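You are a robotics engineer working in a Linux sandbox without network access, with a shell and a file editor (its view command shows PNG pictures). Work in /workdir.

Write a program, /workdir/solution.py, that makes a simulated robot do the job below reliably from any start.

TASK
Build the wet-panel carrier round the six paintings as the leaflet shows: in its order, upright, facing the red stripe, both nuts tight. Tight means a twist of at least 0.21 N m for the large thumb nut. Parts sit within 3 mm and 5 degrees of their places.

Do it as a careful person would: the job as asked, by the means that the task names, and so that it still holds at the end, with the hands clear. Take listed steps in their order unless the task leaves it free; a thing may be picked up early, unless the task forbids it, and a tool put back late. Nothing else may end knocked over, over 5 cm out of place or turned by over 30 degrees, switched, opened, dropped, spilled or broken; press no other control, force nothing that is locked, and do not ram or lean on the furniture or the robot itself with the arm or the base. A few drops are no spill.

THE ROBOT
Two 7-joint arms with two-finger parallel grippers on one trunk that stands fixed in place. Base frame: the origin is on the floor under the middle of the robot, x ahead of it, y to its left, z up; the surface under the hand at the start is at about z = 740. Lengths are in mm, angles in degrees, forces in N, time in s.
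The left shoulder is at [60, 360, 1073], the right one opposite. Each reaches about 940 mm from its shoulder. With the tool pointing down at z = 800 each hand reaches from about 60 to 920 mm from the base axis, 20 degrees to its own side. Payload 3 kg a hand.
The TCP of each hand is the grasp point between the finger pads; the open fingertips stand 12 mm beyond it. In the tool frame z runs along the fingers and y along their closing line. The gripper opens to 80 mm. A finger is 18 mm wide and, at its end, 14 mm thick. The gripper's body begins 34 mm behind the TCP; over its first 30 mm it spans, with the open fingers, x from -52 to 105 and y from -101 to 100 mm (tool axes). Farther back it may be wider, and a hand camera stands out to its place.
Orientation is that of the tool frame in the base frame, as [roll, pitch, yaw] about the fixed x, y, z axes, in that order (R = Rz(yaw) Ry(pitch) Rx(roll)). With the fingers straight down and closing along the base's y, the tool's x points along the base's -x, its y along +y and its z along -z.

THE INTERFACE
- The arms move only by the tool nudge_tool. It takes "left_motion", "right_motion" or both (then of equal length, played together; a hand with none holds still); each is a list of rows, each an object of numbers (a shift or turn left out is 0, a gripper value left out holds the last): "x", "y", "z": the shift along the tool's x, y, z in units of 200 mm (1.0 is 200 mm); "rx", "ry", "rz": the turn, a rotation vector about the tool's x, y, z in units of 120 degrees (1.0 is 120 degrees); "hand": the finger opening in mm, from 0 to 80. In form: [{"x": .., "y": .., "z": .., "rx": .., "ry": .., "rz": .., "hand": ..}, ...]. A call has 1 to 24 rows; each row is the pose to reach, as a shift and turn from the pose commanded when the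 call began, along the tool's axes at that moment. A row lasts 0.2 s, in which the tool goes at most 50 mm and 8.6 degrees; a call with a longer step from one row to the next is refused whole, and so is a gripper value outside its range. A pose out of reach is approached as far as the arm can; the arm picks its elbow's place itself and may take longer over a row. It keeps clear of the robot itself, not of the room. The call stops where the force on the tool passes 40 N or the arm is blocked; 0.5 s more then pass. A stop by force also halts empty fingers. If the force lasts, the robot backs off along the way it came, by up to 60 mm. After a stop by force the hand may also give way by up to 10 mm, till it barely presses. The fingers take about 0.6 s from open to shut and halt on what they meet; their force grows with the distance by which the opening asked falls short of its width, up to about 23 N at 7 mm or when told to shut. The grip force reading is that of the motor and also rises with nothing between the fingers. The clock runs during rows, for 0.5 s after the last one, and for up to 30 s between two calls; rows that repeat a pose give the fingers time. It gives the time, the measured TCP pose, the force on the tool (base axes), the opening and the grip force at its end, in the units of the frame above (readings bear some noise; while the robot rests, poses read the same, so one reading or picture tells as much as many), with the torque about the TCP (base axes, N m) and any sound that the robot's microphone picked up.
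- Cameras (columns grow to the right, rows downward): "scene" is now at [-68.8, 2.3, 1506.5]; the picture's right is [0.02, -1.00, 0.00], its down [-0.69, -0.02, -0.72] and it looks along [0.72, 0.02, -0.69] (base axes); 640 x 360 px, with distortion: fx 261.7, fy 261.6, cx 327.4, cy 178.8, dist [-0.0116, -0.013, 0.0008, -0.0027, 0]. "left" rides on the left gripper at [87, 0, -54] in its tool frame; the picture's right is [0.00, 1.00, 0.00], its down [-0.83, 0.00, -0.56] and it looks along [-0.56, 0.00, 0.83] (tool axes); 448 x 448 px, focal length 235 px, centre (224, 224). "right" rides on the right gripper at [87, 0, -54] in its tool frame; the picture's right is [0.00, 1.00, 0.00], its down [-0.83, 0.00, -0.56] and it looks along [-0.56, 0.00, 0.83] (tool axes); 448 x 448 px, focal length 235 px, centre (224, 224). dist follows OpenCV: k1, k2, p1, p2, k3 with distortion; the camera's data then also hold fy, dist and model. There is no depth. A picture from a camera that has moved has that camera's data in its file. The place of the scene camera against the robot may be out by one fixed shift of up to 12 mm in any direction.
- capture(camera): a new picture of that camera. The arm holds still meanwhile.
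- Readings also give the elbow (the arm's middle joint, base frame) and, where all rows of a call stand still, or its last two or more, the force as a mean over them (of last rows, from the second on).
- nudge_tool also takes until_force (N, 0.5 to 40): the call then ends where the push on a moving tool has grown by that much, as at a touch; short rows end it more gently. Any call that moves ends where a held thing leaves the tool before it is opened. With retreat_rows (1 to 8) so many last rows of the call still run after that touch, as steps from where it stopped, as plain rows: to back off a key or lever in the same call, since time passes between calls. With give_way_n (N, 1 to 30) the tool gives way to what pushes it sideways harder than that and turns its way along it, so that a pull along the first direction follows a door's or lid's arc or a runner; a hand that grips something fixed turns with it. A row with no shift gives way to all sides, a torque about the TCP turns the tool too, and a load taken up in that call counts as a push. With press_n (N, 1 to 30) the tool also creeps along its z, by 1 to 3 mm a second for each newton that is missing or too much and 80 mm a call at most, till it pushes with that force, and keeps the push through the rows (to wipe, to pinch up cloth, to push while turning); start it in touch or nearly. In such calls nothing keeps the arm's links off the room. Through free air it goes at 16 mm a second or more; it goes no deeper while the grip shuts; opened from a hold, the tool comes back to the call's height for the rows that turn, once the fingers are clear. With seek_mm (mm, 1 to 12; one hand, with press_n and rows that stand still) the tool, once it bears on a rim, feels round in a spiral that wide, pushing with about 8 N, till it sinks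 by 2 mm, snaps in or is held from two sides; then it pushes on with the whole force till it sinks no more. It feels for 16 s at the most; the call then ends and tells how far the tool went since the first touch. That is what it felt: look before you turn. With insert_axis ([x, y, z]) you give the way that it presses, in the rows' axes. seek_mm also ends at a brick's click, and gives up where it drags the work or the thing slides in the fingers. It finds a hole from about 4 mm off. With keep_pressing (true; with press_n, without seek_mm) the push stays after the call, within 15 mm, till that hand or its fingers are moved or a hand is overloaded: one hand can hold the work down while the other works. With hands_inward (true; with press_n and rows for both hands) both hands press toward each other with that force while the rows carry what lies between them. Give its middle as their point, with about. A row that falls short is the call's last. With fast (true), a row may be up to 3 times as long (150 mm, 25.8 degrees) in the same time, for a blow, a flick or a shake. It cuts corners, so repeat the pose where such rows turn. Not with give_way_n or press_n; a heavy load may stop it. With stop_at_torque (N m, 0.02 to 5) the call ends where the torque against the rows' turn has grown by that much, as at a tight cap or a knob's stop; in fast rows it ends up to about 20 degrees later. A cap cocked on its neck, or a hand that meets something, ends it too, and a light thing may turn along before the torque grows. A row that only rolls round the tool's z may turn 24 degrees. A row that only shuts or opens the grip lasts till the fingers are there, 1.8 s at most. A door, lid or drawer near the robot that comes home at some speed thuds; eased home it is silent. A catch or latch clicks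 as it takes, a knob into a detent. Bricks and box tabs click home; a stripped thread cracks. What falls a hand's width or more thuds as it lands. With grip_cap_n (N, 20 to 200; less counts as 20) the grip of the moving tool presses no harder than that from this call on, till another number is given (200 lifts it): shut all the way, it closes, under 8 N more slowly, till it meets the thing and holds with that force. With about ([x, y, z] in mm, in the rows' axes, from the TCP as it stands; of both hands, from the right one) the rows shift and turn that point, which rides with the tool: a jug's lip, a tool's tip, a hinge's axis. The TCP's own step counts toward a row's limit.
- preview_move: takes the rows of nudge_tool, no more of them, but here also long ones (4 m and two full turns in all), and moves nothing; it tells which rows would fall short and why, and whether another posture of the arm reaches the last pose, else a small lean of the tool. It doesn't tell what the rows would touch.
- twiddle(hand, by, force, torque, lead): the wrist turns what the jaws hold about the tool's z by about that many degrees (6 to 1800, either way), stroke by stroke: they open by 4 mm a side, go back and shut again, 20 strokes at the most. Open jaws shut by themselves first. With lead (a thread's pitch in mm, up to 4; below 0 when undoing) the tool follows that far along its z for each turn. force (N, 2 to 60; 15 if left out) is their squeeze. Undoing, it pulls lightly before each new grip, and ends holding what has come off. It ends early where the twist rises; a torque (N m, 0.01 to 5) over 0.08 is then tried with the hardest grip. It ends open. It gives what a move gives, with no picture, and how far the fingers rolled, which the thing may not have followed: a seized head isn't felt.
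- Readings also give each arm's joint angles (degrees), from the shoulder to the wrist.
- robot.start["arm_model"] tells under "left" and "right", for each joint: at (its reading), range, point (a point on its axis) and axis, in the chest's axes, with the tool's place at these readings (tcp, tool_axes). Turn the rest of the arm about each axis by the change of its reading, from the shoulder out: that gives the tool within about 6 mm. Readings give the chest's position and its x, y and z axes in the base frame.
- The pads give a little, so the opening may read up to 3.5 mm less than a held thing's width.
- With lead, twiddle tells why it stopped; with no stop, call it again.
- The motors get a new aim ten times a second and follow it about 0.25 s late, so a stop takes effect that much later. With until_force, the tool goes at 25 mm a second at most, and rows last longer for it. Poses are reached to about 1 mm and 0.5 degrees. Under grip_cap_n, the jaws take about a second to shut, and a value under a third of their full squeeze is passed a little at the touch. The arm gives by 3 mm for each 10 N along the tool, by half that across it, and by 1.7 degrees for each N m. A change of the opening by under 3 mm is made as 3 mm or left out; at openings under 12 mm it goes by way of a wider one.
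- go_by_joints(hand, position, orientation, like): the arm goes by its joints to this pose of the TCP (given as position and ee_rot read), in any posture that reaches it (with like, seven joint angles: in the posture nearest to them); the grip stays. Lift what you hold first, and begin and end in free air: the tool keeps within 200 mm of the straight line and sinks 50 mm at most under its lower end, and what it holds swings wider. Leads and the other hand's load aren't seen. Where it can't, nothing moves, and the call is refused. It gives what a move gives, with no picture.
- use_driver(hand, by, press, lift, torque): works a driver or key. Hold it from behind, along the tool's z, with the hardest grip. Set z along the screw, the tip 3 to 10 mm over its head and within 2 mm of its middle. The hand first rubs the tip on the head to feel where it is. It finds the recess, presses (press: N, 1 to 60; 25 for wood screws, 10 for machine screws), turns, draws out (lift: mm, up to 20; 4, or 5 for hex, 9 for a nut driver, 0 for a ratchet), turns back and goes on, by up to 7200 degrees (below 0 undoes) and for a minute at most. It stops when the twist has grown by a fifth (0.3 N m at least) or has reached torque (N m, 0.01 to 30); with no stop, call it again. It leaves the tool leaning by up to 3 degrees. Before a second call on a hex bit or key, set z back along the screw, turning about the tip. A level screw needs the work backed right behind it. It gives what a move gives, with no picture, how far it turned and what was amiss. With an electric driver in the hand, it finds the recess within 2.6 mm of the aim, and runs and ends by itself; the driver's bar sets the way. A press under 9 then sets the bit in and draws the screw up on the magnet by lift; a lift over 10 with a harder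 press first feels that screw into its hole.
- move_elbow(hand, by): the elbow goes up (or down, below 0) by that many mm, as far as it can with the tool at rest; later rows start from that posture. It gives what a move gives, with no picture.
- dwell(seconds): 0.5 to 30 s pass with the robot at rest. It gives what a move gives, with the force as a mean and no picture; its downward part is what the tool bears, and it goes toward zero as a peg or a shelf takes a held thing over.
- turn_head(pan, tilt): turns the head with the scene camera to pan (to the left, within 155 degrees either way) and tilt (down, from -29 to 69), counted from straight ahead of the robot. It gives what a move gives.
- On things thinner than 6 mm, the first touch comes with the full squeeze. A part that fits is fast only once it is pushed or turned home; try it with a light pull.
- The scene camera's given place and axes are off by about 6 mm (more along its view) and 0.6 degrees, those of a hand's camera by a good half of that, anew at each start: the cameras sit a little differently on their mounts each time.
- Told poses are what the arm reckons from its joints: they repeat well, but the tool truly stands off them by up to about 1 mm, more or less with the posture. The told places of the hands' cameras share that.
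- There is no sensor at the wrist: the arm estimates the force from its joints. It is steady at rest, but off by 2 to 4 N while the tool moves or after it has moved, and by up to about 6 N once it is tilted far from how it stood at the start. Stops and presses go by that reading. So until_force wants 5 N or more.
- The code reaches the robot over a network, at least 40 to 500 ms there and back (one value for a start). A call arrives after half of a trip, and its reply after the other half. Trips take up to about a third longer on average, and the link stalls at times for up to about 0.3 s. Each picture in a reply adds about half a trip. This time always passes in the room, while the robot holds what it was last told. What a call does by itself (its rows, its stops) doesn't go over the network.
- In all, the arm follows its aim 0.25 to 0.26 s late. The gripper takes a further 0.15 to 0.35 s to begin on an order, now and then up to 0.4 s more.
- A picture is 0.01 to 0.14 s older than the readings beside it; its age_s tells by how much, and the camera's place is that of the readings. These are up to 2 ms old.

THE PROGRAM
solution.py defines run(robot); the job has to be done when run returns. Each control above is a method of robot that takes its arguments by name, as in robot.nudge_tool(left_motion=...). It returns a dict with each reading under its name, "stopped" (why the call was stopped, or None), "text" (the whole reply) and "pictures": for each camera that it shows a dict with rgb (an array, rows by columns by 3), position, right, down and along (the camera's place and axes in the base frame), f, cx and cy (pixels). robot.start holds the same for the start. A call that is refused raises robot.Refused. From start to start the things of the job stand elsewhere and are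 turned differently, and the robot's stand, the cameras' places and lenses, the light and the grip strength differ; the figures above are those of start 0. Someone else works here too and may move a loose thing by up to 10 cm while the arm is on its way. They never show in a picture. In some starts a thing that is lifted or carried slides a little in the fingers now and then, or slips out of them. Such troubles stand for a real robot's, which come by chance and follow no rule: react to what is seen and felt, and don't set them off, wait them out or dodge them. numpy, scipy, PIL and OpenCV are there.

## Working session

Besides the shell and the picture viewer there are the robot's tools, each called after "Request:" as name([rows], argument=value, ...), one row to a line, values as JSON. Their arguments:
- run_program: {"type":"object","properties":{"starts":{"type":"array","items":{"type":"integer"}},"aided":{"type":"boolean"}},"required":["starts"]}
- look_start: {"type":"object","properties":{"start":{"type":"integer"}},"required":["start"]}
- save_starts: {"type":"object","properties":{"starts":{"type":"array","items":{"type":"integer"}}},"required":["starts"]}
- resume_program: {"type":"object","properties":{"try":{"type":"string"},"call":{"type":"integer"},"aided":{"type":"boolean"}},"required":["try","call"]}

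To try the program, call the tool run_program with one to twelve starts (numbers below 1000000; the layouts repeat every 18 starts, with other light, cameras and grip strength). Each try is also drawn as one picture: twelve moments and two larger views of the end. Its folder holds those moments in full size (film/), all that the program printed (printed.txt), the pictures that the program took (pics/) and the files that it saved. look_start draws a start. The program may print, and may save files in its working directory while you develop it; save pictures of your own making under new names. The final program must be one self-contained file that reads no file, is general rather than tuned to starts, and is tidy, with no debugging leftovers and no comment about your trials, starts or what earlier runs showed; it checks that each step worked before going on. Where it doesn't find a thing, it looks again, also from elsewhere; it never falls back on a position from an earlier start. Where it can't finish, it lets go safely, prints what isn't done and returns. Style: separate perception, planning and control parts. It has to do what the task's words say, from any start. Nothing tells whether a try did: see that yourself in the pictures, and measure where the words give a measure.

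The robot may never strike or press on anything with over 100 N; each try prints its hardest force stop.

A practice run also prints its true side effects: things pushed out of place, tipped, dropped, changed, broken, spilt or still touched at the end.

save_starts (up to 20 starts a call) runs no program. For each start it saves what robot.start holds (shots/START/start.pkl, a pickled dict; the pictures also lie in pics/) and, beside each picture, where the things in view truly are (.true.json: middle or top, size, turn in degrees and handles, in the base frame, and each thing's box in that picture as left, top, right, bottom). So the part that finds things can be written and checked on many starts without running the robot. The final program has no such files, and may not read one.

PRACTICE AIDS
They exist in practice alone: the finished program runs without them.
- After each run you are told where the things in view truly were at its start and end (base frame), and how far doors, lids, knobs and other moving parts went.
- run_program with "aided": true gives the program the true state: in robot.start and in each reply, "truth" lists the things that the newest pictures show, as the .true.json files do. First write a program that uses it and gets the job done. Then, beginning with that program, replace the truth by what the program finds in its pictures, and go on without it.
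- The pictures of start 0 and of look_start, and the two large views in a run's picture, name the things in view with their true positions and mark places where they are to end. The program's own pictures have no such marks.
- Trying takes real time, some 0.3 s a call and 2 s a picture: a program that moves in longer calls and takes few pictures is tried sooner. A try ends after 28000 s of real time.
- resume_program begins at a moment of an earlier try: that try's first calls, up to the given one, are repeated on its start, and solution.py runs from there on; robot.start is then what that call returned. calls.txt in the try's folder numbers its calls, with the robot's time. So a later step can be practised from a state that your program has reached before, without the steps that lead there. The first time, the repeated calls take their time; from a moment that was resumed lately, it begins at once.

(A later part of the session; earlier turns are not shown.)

View /workdir/tmp/m0.png

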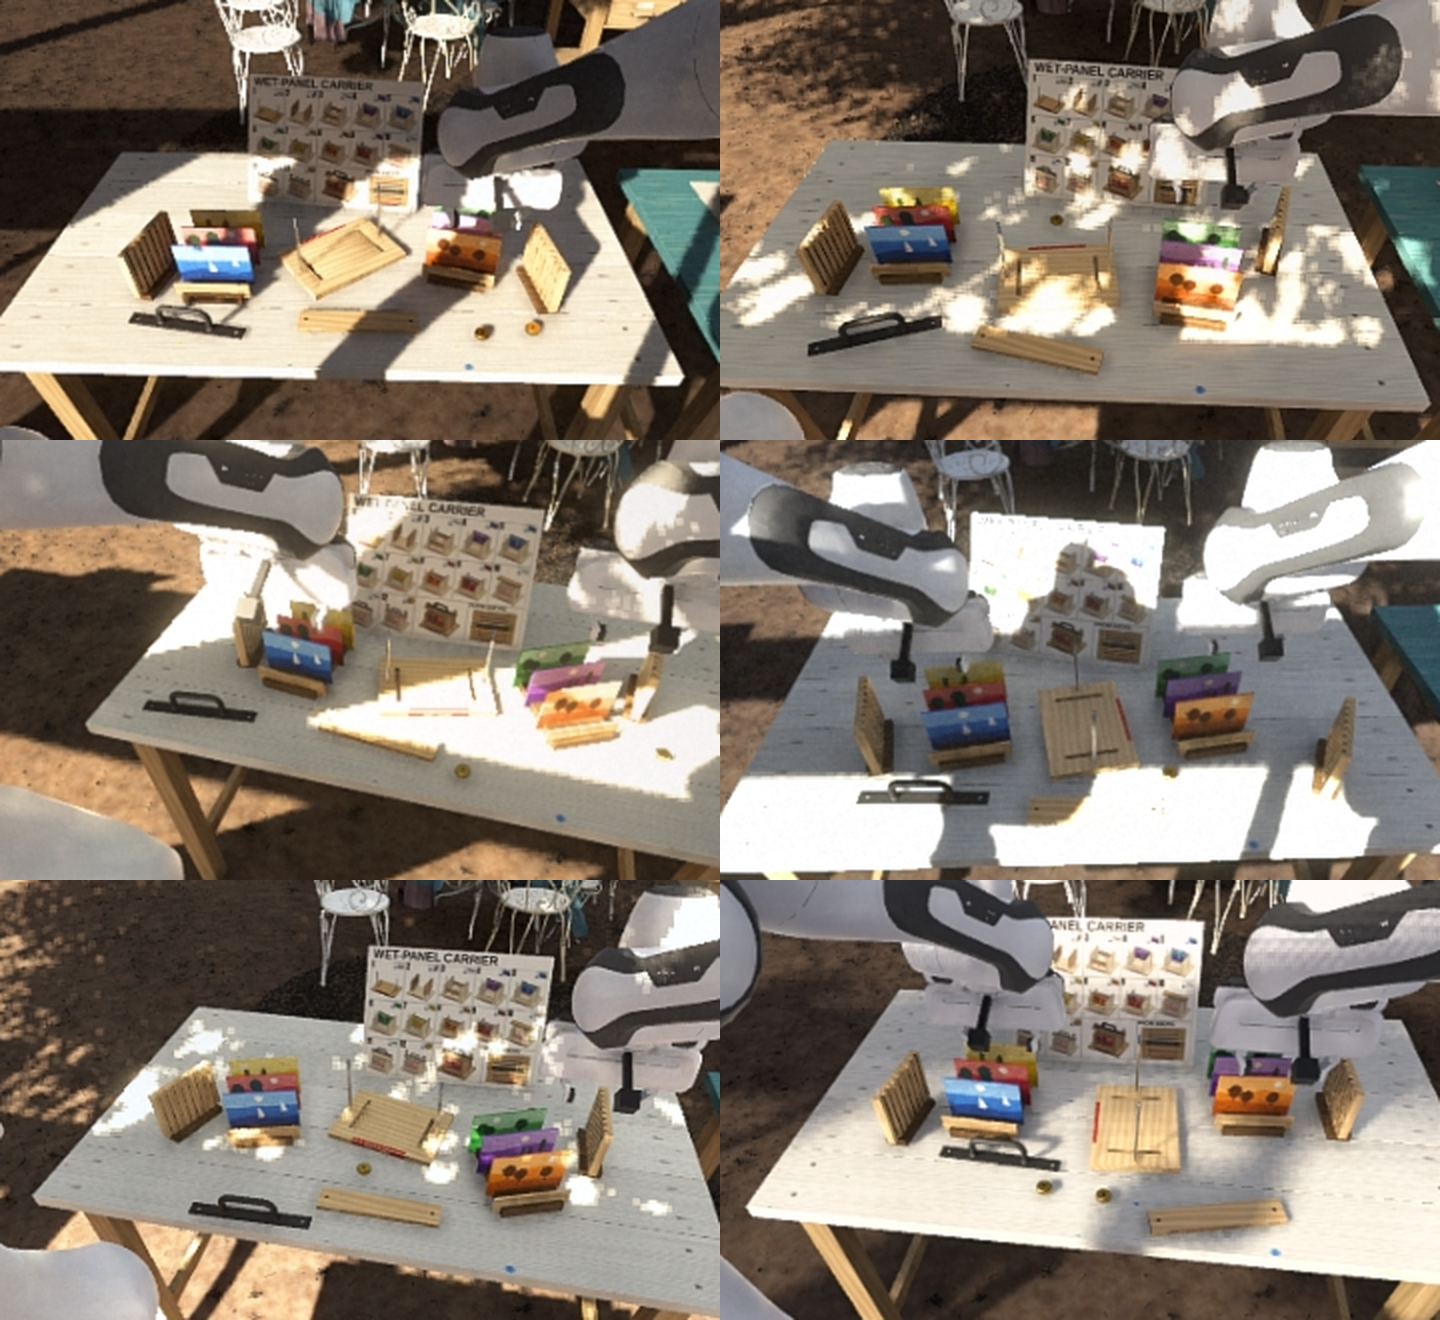

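View /workdir/tmp/r0.png

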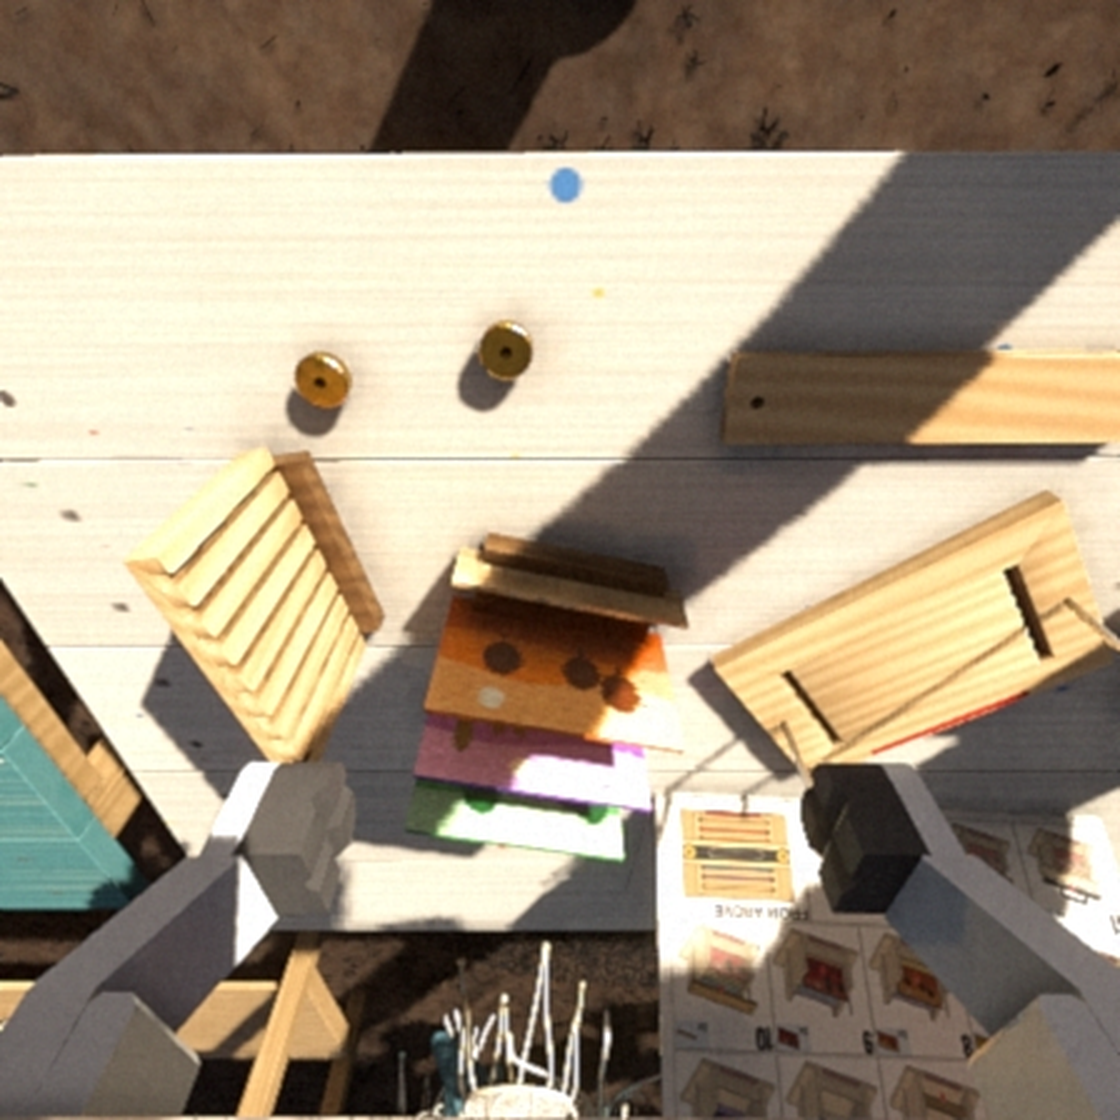

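View /workdir/tmp/m1.png

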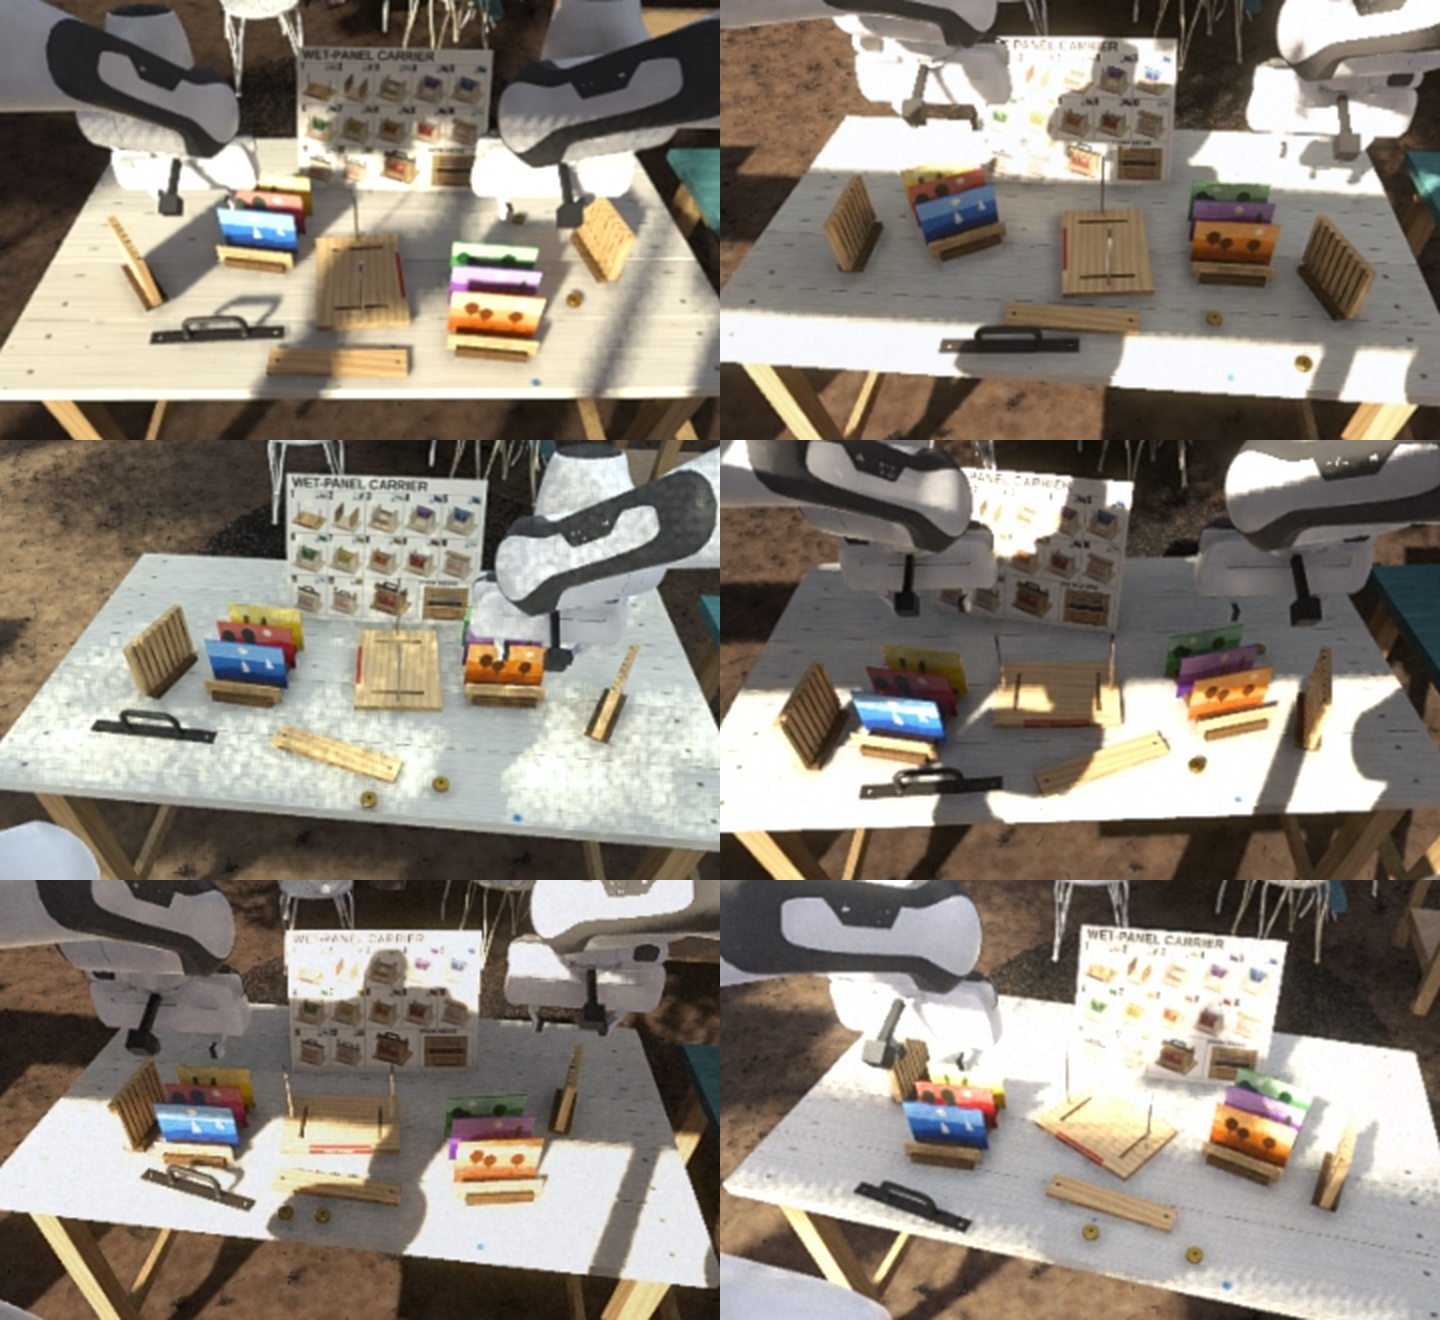

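View /workdir/tmp/m2.png

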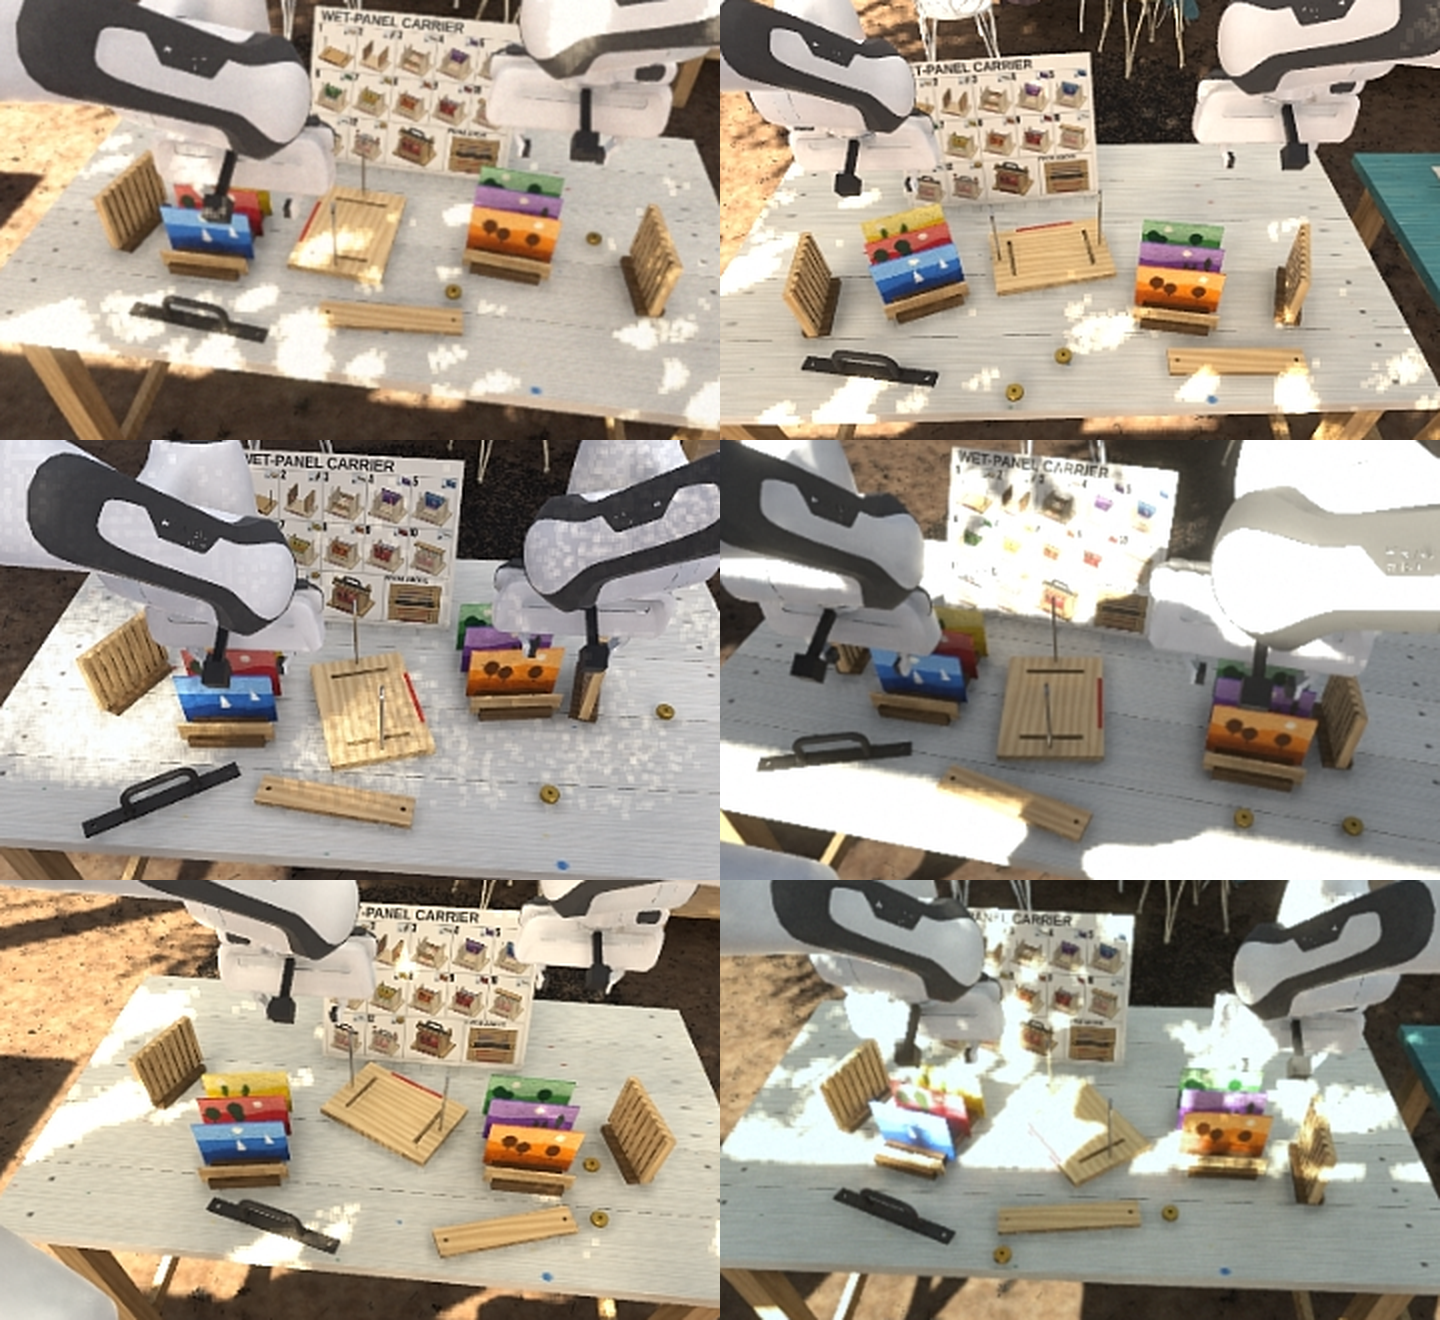

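```bash
cd /workdir; python3 - <<'E'
import json,glob,pickle
for i in range(18):
    seen={}
    for c in ['scene','left','right']:
        d=json.load(open(f'/workdir/shots/{i}/pics/000_{c}.true.json'))
        for t in d['things']:
            seen[(t['name'],tuple(t['centre']))]=t
    s=pickle.load(open(f'shots/{i}/start.pkl','rb'))
    short={'carrier floor':'F','carrying handle':'H','clamping bar':'B','grooved end wall':'W','large thumb nut':'N','plywood guard':'G'}
    out=[]
    for k in sorted(seen):
        t=seen[k]
        if t['name']=='landscape painting' or 'block' in t['name']: continue
        out.append('%s(%d,%d|%d)'%(short.get(t['name'],t['name']),t['centre'][0],t['centre'][1],t['yaw']))
    print(i,' '.join(out), set((t['name'],tuple(t['size']),t['foot_top_z'][0]) for t in seen.values())-set() if i==0 else '', [t['foot_top_z'] for t in seen.values() if t['name']=='carrier floor'], s['chest position'])
E
```

```text
0 F(806,86|127) H(596,371|81) B(611,39|90) W(711,-326|100) W(729,466|-104) N(584,-196|55) N(599,-294|-66) G(673,336|-91) G(729,-160|-104) {('plywood guard', (150.0, 4.0, 36.0), 745.0), ('clamping bar', (232.0, 48.0, 12.0), 740.0), ('mortised block', (44.0, 130.0, 16.0), 740.0), ('carrier floor', (232.0, 166.0, 153.0), 740.0), ('carrying handle', (232.0, 26.0, 55.0), 740.0), ('grooved end wall', (16.0, 152.0, 117.0), 747.0), ('landscape painting', (150.0, 4.0, 100.0), 745.0), ('large thumb nut', (28.0, 28.0, 14.0), 740.0)} [[740.0, 893.0]] [-0.1, -0.2, 1073.1]
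1 F(658,95|97) H(501,411|-71) B(481,116|78) W(660,536|-95) W(753,-344|73) N(820,-162|163) N(830,113|-69) G(559,-164|-98) G(646,385|-85)  [[740.0, 893.0]] [0.1, -0.1, 1072.7]
2 F(723,98|-75) H(536,543|96) B(561,181|-96) W(749,513|-84) W(795,-314|79) N(514,10|165) N(647,-348|27) G(646,388|-96) G(651,-197|-64)  [[740.0, 893.0]] [0.2, -0.2, 1073.1]
3 F(631,11|9) H(471,300|88) B(433,-4|-92) W(513,-439|66) W(589,406|-77) N(508,-143|0) N(629,-510|38) G(553,224|-81) G(567,-238|-81)  [[740.0, 893.0]] [-0.1, 0.0, 1073.0]
4 F(781,146|-102) H(485,363|-88) B(549,131|90) W(711,580|-113) W(777,-272|87) N(638,179|-124) N(883,-158|98) G(606,-149|-70) G(682,405|-74)  [[740.0, 893.0]] [0.1, -0.1, 1073.3]
5 F(729,33|-177) H(615,281|-93) B(520,-121|-77) W(694,482|-97) W(806,-361|92) N(542,76|-165) N(549,183|-10) G(674,332|-93) G(748,-196|-86)  [[740.0, 893.0]] [0.0, -0.0, 1073.0]
6 F(642,29|4) H(511,276|93) B(450,63|-91) W(632,439|-54) W(702,-440|100) N(583,-368|123) N(814,-307|-82) G(472,-198|-97) G(687,234|-100)  [[740.0, 893.0]] [0.0, 0.0, 1073.0]
7 F(737,54|-173) H(497,198|95) B(560,100|-90) W(661,-354|111) W(713,529|-89) N(492,-283|-7) N(577,-146|17) G(681,-185|-90) G(730,319|-59)  [[740.0, 893.0]] [-0.1, -0.1, 1073.1]
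8 F(798,53|-175) H(583,482|88) B(563,143|-106) W(706,-345|65) W(734,507|-107) N(469,74|-99) N(511,-41|-62) G(684,339|-94) G(729,-156|-88)  [[740.0, 893.0]] [0.1, 0.1, 1073.2]
9 F(662,31|-91) H(453,239|-88) B(492,-45|111) W(565,448|-97) W(575,-429|72) N(478,-205|178) N(776,-386|-111) G(529,310|-102) G(564,-289|-77)  [[740.0, 893.0]] [-0.1, 0.1, 1073.3]
10 F(782,219|-83) H(572,450|-103) B(609,197|-92) W(719,607|-92) W(882,-231|78) N(535,273|49) N(538,207|-26) G(627,-95|-79) G(647,478|-88)  [[740.0, 893.0]] [-0.1, 0.0, 1073.1]
11 F(709,200|-117) H(435,486|-99) B(527,148|-97) W(672,-232|78) W(747,634|-86) N(451,-9|-138) N(454,165|-14) G(552,476|-86) G(665,-66|-105)  [[740.0, 893.0]] [-0.1, 0.2, 1073.0]
12 F(762,163|175) H(513,368|-96) B(564,64|94) W(701,-353|94) W(717,547|-102) N(635,-33|6) N(810,-283|-125) G(625,393|-90) G(700,-119|-96)  [[740.0, 893.0]] [-0.0, 0.2, 1073.0]
13 F(695,55|101) H(429,349|-99) B(430,-267|89) W(568,471|-82) W(575,-396|73) N(379,103|23) N(447,26|95) G(513,-172|-100) G(565,273|-68)  [[740.0, 893.0]] [0.1, 0.1, 1072.9]
14 F(635,73|17) H(431,361|-57) B(443,107|-97) W(658,480|-117) W(698,-296|77) N(474,-209|61) N(657,-420|-39) G(551,292|-86) G(645,-169|-83)  [[740.0, 893.0]] [-0.1, -0.0, 1072.9]
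15 F(639,237|12) H(461,542|111) B(435,245|80) W(671,-220|96) W(708,619|-85) N(475,-88|-112) N(495,-242|-27) G(559,-96|-91) G(574,455|-88)  [[740.0, 893.0]] [-0.0, 0.2, 1072.9]
16 F(634,46|61) H(359,224|75) B(384,-154|-73) W(573,-381|102) W(661,486|-111) N(422,-309|-121) N(537,-314|87) G(443,289|-81) G(483,-195|-91)  [[740.0, 893.0]] [0.0, -0.0, 1072.9]
17 F(711,80|-143) H(496,377|-111) B(501,82|-83) W(615,-327|86) W(751,508|-112) N(422,180|-18) N(514,-84|77) G(605,380|-106) G(615,-180|-91)  [[740.0, 893.0]] [0.0, 0.0, 1072.9]
```

```bash
mkdir -p /workdir/dev; cd /workdir; cat > dev/lib0.py <<'E'
import numpy as np, pickle, json, time
from scipy.spatial.transform import Rotation as Rot, Slerp

def down(yaw, pitch=0.0, roll=0.0):
    """tool pointing down; yaw 0: camera on the robot's side looking ahead. pitch>0 points fingers ahead"""
    return (Rot.from_euler('z', yaw, degrees=True) * Rot.from_euler('y', -pitch, degrees=True) * Rot.from_euler('x', roll, degrees=True)).as_matrix() @ np.diag([-1., 1, -1])

class Bot:
    def __init__(s, robot):
        s.r = robot; s.last = robot.start; s.n = 0; s.shots = []
    def pose(s, h):
        return np.array(s.last[h + '_position'], float), Rot.from_euler('xyz', s.last[h + '_ee_rot'], degrees=True).as_matrix()
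    def rows(s, h, p1, R1, step=45., turn=8., hand=None):
        p0, R0 = s.pose(h)
        d = R0.T @ (np.array(p1, float) - p0); rv = np.degrees(Rot.from_matrix(R0.T @ R1).as_rotvec())
        n = int(max(1, np.ceil(np.linalg.norm(d) / step), np.ceil(np.linalg.norm(rv) / turn)))
        out = []
        for i in range(1, n + 1):
            a = d * i / n / 200; b = rv * i / n / 120
            row = dict(x=a[0], y=a[1], z=a[2], rx=b[0], ry=b[1], rz=b[2])
            if hand is not None: row['hand'] = hand
            out.append({k: float(v) for k, v in row.items()})
        return out
    def move(s, h, p1, R1=None, step=45., turn=8., hand=None, hold=0, **kw):
        if R1 is None: R1 = s.pose(h)[1]
        while True:
            rows = s.rows(h, p1, R1, step, turn, hand)
            rows += [rows[-1]] * hold
            more = len(rows) > 24
            s.last = s.r.nudge_tool(**{h + '_motion': rows[:24]}, **kw)
            if s.last['stopped'] or not more: break
        p, R = s.pose(h)
        print('move', h, np.round(p1, 1), '->', p, 'rot err %.2f' % np.degrees(Rot.from_matrix(R.T @ R1).magnitude()), 'F', s.last[h + '_contact_force'], 'gap', s.last[h+'_finger_gap'], 'q', s.last[h + '_joint angles'], s.last['stopped'], list(s.last.get('pictures', {})), 't', s.last['t'])
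        return s.last
    def grip(s, h, w, **kw):
        s.last = s.r.nudge_tool(**{h + '_motion': [{'hand': w}]}, **kw)
        print('grip', h, w, s.last[h + '_finger_gap'], s.last[h + '_gripper_force'], s.last['stopped'])
    def shot(s, cam, tag=''):
        rep = s.r.capture(camera=cam)
        s.shots.append((tag, cam, rep))
        print('shot', len(s.shots) - 1, tag, cam)
        return rep
    def save(s):
        pickle.dump(s.shots, open('shots.pkl', 'wb'))
    def look(s, h, target, dist, yaw, elev, tag=''):
        """camera looks at target from distance, heading yaw, elev degrees below level"""
        R = down(yaw, 56 - elev)
        along = R @ np.array([-0.56, 0, 0.83]); along /= np.linalg.norm(along)
        c = np.array(target, float) - dist * along
        s.move(h, c - R @ np.array([87, 0, -54.]), R)
        return s.shot(h, tag)
E
cat > dev/e1.py <<'E'
def run(robot):
    b = Bot(robot)
    print([m for m in dir(robot) if not m.startswith('_')])
    print(robot.start.get('truth'))
    r = b.move('right', [650, -100, 1100], down(0))
    print(r['text']); print(r.keys())
    r = b.shot('right'); print(r['text']); print(r.keys())
    b.move('right', [750, 0, 1050], down(0, 30)); b.shot('right')
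    b.move('right', [850, 30, 1000], down(0, 40)); b.shot('right')
    b.save()
E
cat dev/lib0.py dev/e1.py > solution.py
```

```text
(no output)
```

Request:
run_program(starts=[0], aided=true)

```text
start 0: the program ran to its end; ended at 5 s after 6 calls; force stops 0; side effects: none; picture: runs/003_start0/film.png
truly, at the start (base frame, mm): carrier floor middle [806.0, 86.0, 816.0], turned 127.0 degrees; grooved end wall middle [729.0, 466.0, 805.0], turned -104.0 degrees; plywood guard middle [673.0, 336.0, 763.0], turned -91.0 degrees; grooved end wall middle [711.0, -326.0, 805.0], turned 100.0 degrees; plywood guard middle [729.0, -160.0, 763.0], turned -104.0 degrees; landscape painting middle [826.0, -184.0, 795.0], turned -104.0 degrees; landscape painting middle [713.0, 335.0, 795.0], turned -91.0 degrees; landscape painting middle [884.0, -199.0, 795.0], turned -104.0 degrees; landscape painting middle [833.0, 334.0, 795.0], turned -91.0 degrees; landscape painting middle [767.0, -170.0, 795.0], turned -104.0 degrees; landscape painting middle [773.0, 335.0, 795.0], turned -91.0 degrees; clamping bar middle [611.0, 39.0, 746.0], turned 90.0 degrees; carrying handle middle [596.0, 371.0, 767.0], turned 81.0 degrees; large thumb nut middle [584.0, -196.0, 747.0], turned 55.0 degrees; large thumb nut middle [599.0, -294.0, 747.0], turned -66.0 degrees; mortised block middle [711.0, -326.0, 748.0], turned -80.0 degrees
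truly, at the end (base frame, mm): carrier floor middle [806.0, 86.0, 816.0], turned 127.0 degrees; grooved end wall middle [729.0, 466.0, 805.0], turned -104.0 degrees; plywood guard middle [673.0, 336.0, 763.0], turned -91.0 degrees; plywood guard middle [729.0, -160.0, 763.0], turned -104.0 degrees; landscape painting middle [826.0, -184.0, 795.0], turned -104.0 degrees; landscape painting middle [713.0, 335.0, 795.0], turned -91.0 degrees; landscape painting middle [884.0, -199.0, 795.0], turned -104.0 degrees; landscape painting middle [833.0, 334.0, 795.0], turned -91.0 degrees; landscape painting middle [767.0, -170.0, 795.0], turned -104.0 degrees; landscape painting middle [773.0, 335.0, 795.0], turned -91.0 degrees; clamping bar middle [611.0, 39.0, 746.0], turned 90.0 degrees; carrying handle middle [596.0, 371.0, 767.0], turned 81.0 degrees; large thumb nut middle [584.0, -196.0, 747.0], turned 55.0 degrees; large thumb nut middle [599.0, -294.0, 747.0], turned -66.0 degrees; leaflet middle [1090.0, 117.0, 873.0], turned -95.0 degrees; slotted drying block middle [806.0, -179.0, 750.0], turned -104.0 degrees
size': [232.0, 48.0, 12.0], 'yaw': 90.0, 'tilt': 0, 'foot_top_z': [740.0, 752.0]}, {'name': 'carrying handle', 'centre': [596.0, 371.0, 767.0], 'size': [232.0, 26.0, 55.0], 'yaw': 81.0, 'tilt': 0, 'foot_top_z': [740.0, 795.0]}, {'name': 'large thumb nut', 'centre': [584.0, -196.0, 747.0], 'size': [28.0, 28.0, 14.0], 'yaw': 55.0, 'tilt': 0, 'foot_top_z': [740.0, 754.0]}, {'name': 'large thumb nut', 'centre': [599.0, -294.0, 747.0], 'size': [28.0, 28.0, 14.0], 'yaw': -66.0, 'tilt': 0, 'foot_top_z': [740.0, 754.0]}, {'name': 'mortised block', 'centre': [711.0, -326.0, 748.0], 'size': [44.0, 130.0, 16.0], 'yaw': -80.0, 'tilt': 0, 'foot_top_z': [740.0, 756.0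]}]
move right [ 650 -100 1100] -> [ 649.8 -100.  1099.6] rot err 0.14 F [1.0, 0.1, -0.8] gap 80.0 q [17.8, 16.2, 6.9, 92.8, -2.1, 71.1, 25.2] None [] t 1.2
t: 1.2
left_position: [341.0, 671.7, 1051.8]
left_ee_rot: [179.9, 0.0, 179.9]
left_contact_force: [-0.2, 0.1, 0.3]
left_moment: [0.06, 0.07, 0.03]
left_finger_gap: 80.0
left_gripper_force: 0.0
left_joint angles: [-48.0, -20.9, 0.0, 143.7, 0.0, 57.1, -48.0]
left_elbow: [36.1, 333.2, 1398.0]
right_position: [649.8, -100.0, 1099.6]
right_ee_rot: [-179.9, 0.0, 179.9]
right_contact_force: [1.0, 0.1, -0.8]
right_moment: [0.01, 0.15, 0.13]
right_finger_gap: 80.0
right_gripper_force: 0.0
right_joint angles: [17.8, 16.2, 6.9, 92.8, -2.1, 71.1, 25.2]
right_elbow: [216.0, -300.0, 1353.1]
right joints allow a turn about the tool's z of: [90.0, -240.0]
chest position: [-0.2, -0.3, 1073.1]
chest axes: [[1.0, 0.0, 0.0001], [0.0, 1.0, 0.0001], [-0.0001, -0.0001, 1.0]]
head pan, tilt: [1.4, 43.7]
dict_keys(['stopped', 'text', 't', 'left_position', 'left_ee_rot', 'left_contact_force', 'left_moment', 'left_finger_gap', 'left_gripper_force', 'left_joint angles', 'left_elbow', 'right_position', 'right_ee_rot', 'right_contact_force', 'right_moment', 'right_finger_gap', 'right_gripper_force', 'right_joint angles', 'right_elbow', "right joints allow a turn about the tool's z of", 'chest position', 'chest axes', 'head pan, tilt', 'truth', 'pictures'])
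shot 0  right
taken
dict_keys(['stopped', 'text', 'taken', 'truth', 'pictures'])
move right [ 750    0 1050] -> [ 7.5010e+02 -8.0000e-01  1.0501e+03] rot err 0.36 F [-1.4, 2.8, -0.7] gap 80.0 q [28.3, 30.5, 1.1, 87.1, -23.7, 38.2, 44.5] None [] t 3.4
shot 1  right
move right [ 850   30 1000] -> [ 849.9   30.2 1001.5] rot err 0.25 F [-0.3, 2.0, -0.7] gap 80.0 q [30.0, 54.5, -3.7, 57.8, -27.2, 34.6, 46.9] None [] t 4.7
shot 2  right
```

```bash
cd /workdir; ls -R runs/003_start0; head -c 600 runs/003_start0/printed.txt; echo; cat runs/003_start0/calls.txt | cut -c1-300; python3 -c "
import pickle
from PIL import Image
s=pickle.load(open('runs/003_start0/shots.pkl','rb'))
M=Image.new('RGB',(1792,896))
for j,k in enumerate([1,2]):
    M.paste(Image.fromarray(s[k][2]['pictures']['right']['rgb']).rotate(180).resize((896,896),Image.LANCZOS),(896*j,0))
M.save('tmp/a.png')
print([t for t in s[2][2]['truth'] if t['name']=='leaflet'])
"
```

```text
runs/003_start0:
calls.txt
film
film.png
pics
printed.txt
shots.pkl
solution.py

runs/003_start0/film:
00_0s.png
01_0s.png
02_0s.png
03_0s.png
04_0s.png
05_0s.png
06_5s.png
07_5s.png
08_5s.png
09_5s.png
10_5s.png
11_5s.png

runs/003_start0/pics:
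000_left.json
000_left.png
000_right.json
000_right.png
000_scene.json
000_scene.png
002_right.json
002_right.png
004_right.json
004_right.png
006_right.json
006_right.png
['Refused', 'start']
[{'name': 'carrier floor', 'centre': [806.0, 86.0, 816.0], 'size': [232.0, 166.0, 153.0], 'yaw': 127.0, 'tilt': 0, 'foot_top_z': [740.0, 893.0]}, {'name': 'grooved end wall', 'centre': [729.0, 466.0, 805.0], 'size': [16.0, 152.0, 117.0], 'yaw': -104.0, 'tilt': 0, 'foot_top_z': [747.0, 864.0]}, {'name': 'plywood guard', 'centre': [673.0, 336.0, 763.0], 'size': [150.0, 4.0, 36.0], 'yaw': -91.0, 'tilt': 0, 'foot_top_z': [745.0, 781.0]}, {'name': 'grooved end wall', 'centre': [711.0, -326.0, 805.0], 'size': [16.0, 152.0, 117.0], 'yaw': 100.0, 'tilt': 0, 'foot_top_z': [747.0, 8
1 1.2 s nudge_tool
2 1.2 s capture
3 3.4 s nudge_tool
4 3.4 s capture
5 4.7 s nudge_tool
6 4.8 s capture
[{'name': 'leaflet', 'centre': [1090.0, 117.0, 873.0], 'size': [420.0, 193.0, 265.0], 'yaw': -95.0, 'tilt': 0, 'foot_top_z': [740.0, 1005.0]}]
```

View /workdir/tmp/a.png

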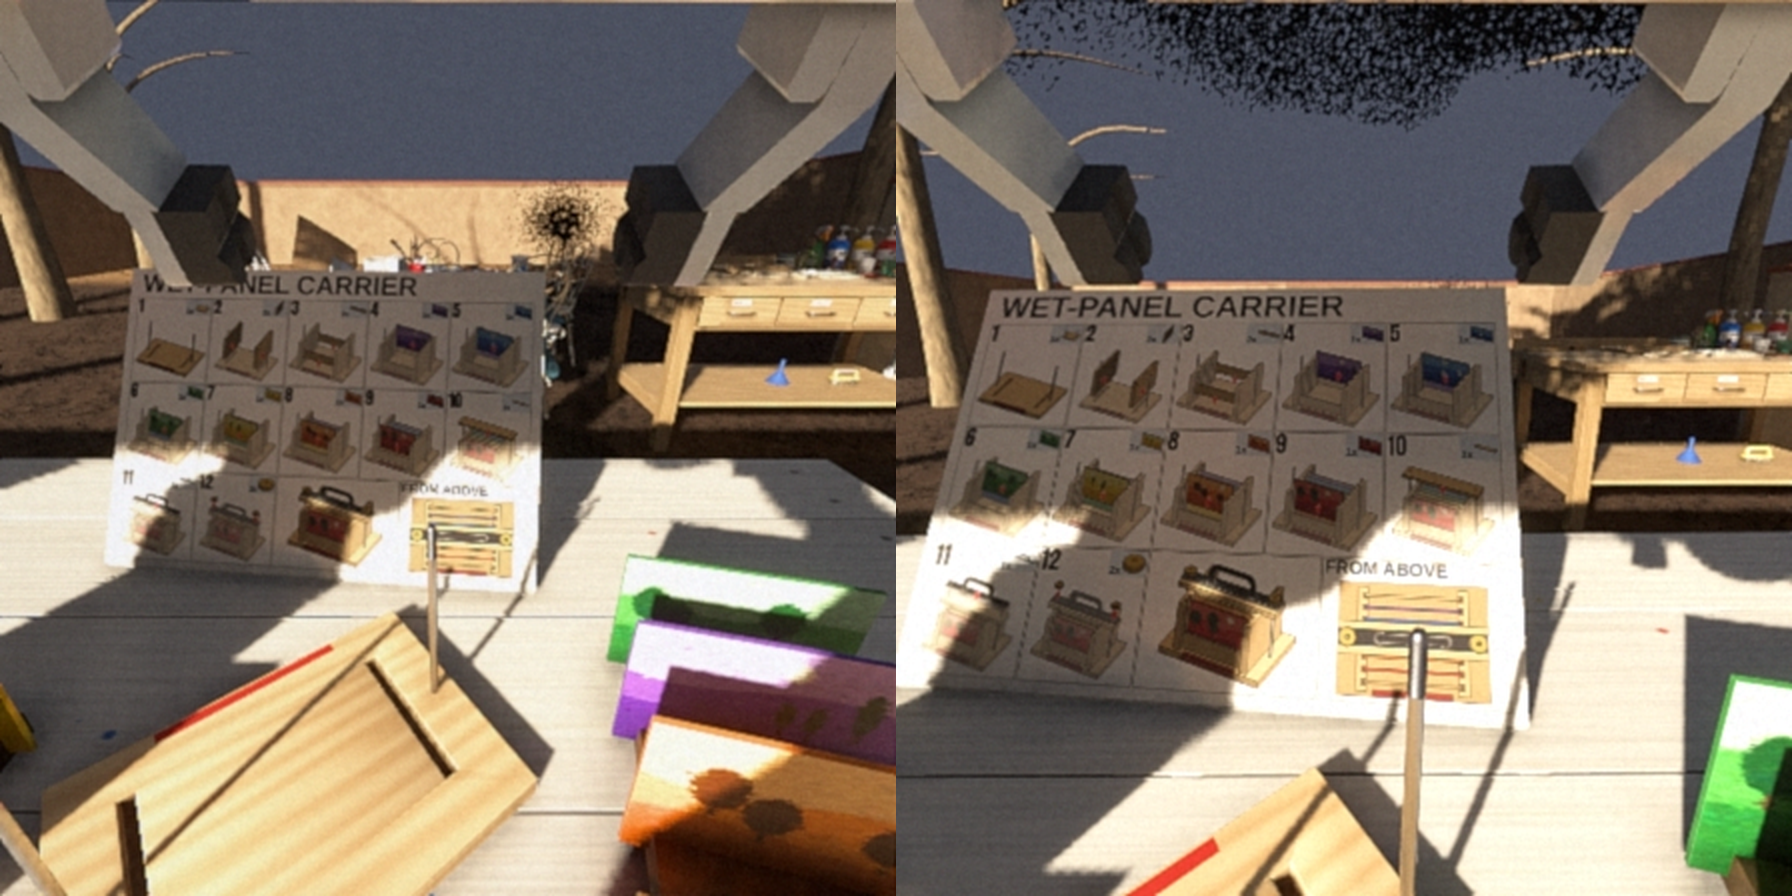

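View /workdir/runs/003_start0/film.png

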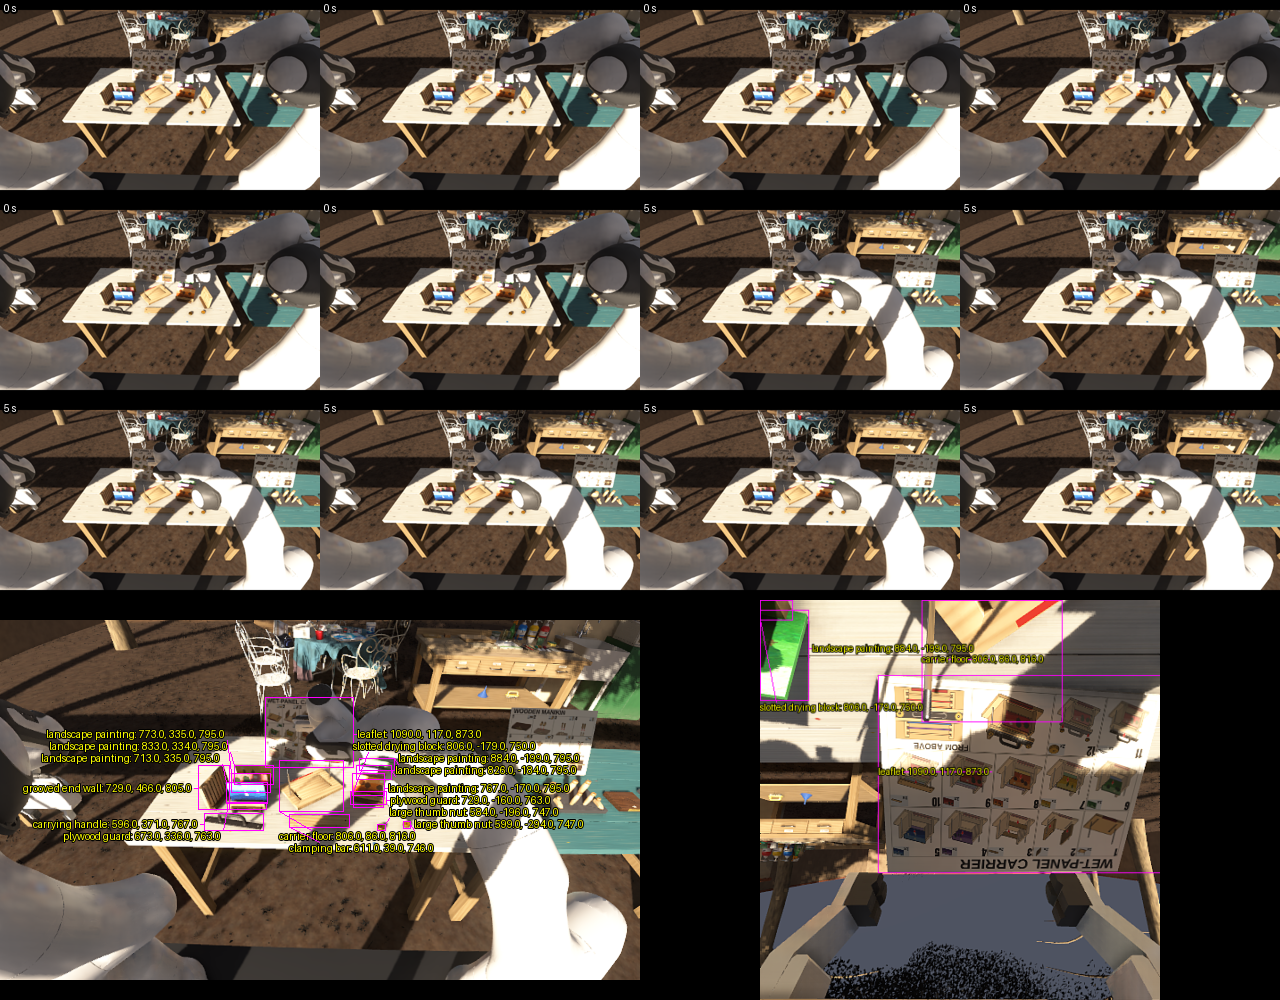

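```bash
cd /workdir; cat > dev/e1.py <<'E'
def run(robot):
    b = Bot(robot)
    b.move('left', [450, 560, 1100], down(0))
    b.move('right', [600, -100, 1100], down(0))
    b.move('right', [650, 0, 1080], down(0, 30)); r = b.shot('right')
    L = [t for t in r['truth'] if t['name'] == 'leaflet'][0]
    print(L)
    c = np.array(L['centre']); yaw = L['yaw'] + 90
    f = np.array([np.cos(np.radians(yaw)), np.sin(np.radians(yaw)), 0]); l = np.array([-f[1], f[0], 0]); z = np.array([0, 0, 1.])
    foot = c - f * 96; foot[2] = 740
    lean = np.radians(27)
    up = z * np.cos(lean) + f * np.sin(lean)
    for h, xs in ((215, (-140, -50, 50, 140)), (150, (140, 50, -50, -140)), (90, (-150, -70, 30, 130))):
        for x in xs:
            b.look('right', foot + up * h + l * x, 150 if h > 100 else 175, yaw, 22 if h > 100 else 38)
    b.save()
E
cat dev/lib0.py dev/e1.py > solution.py
```

```text
(no output)
```

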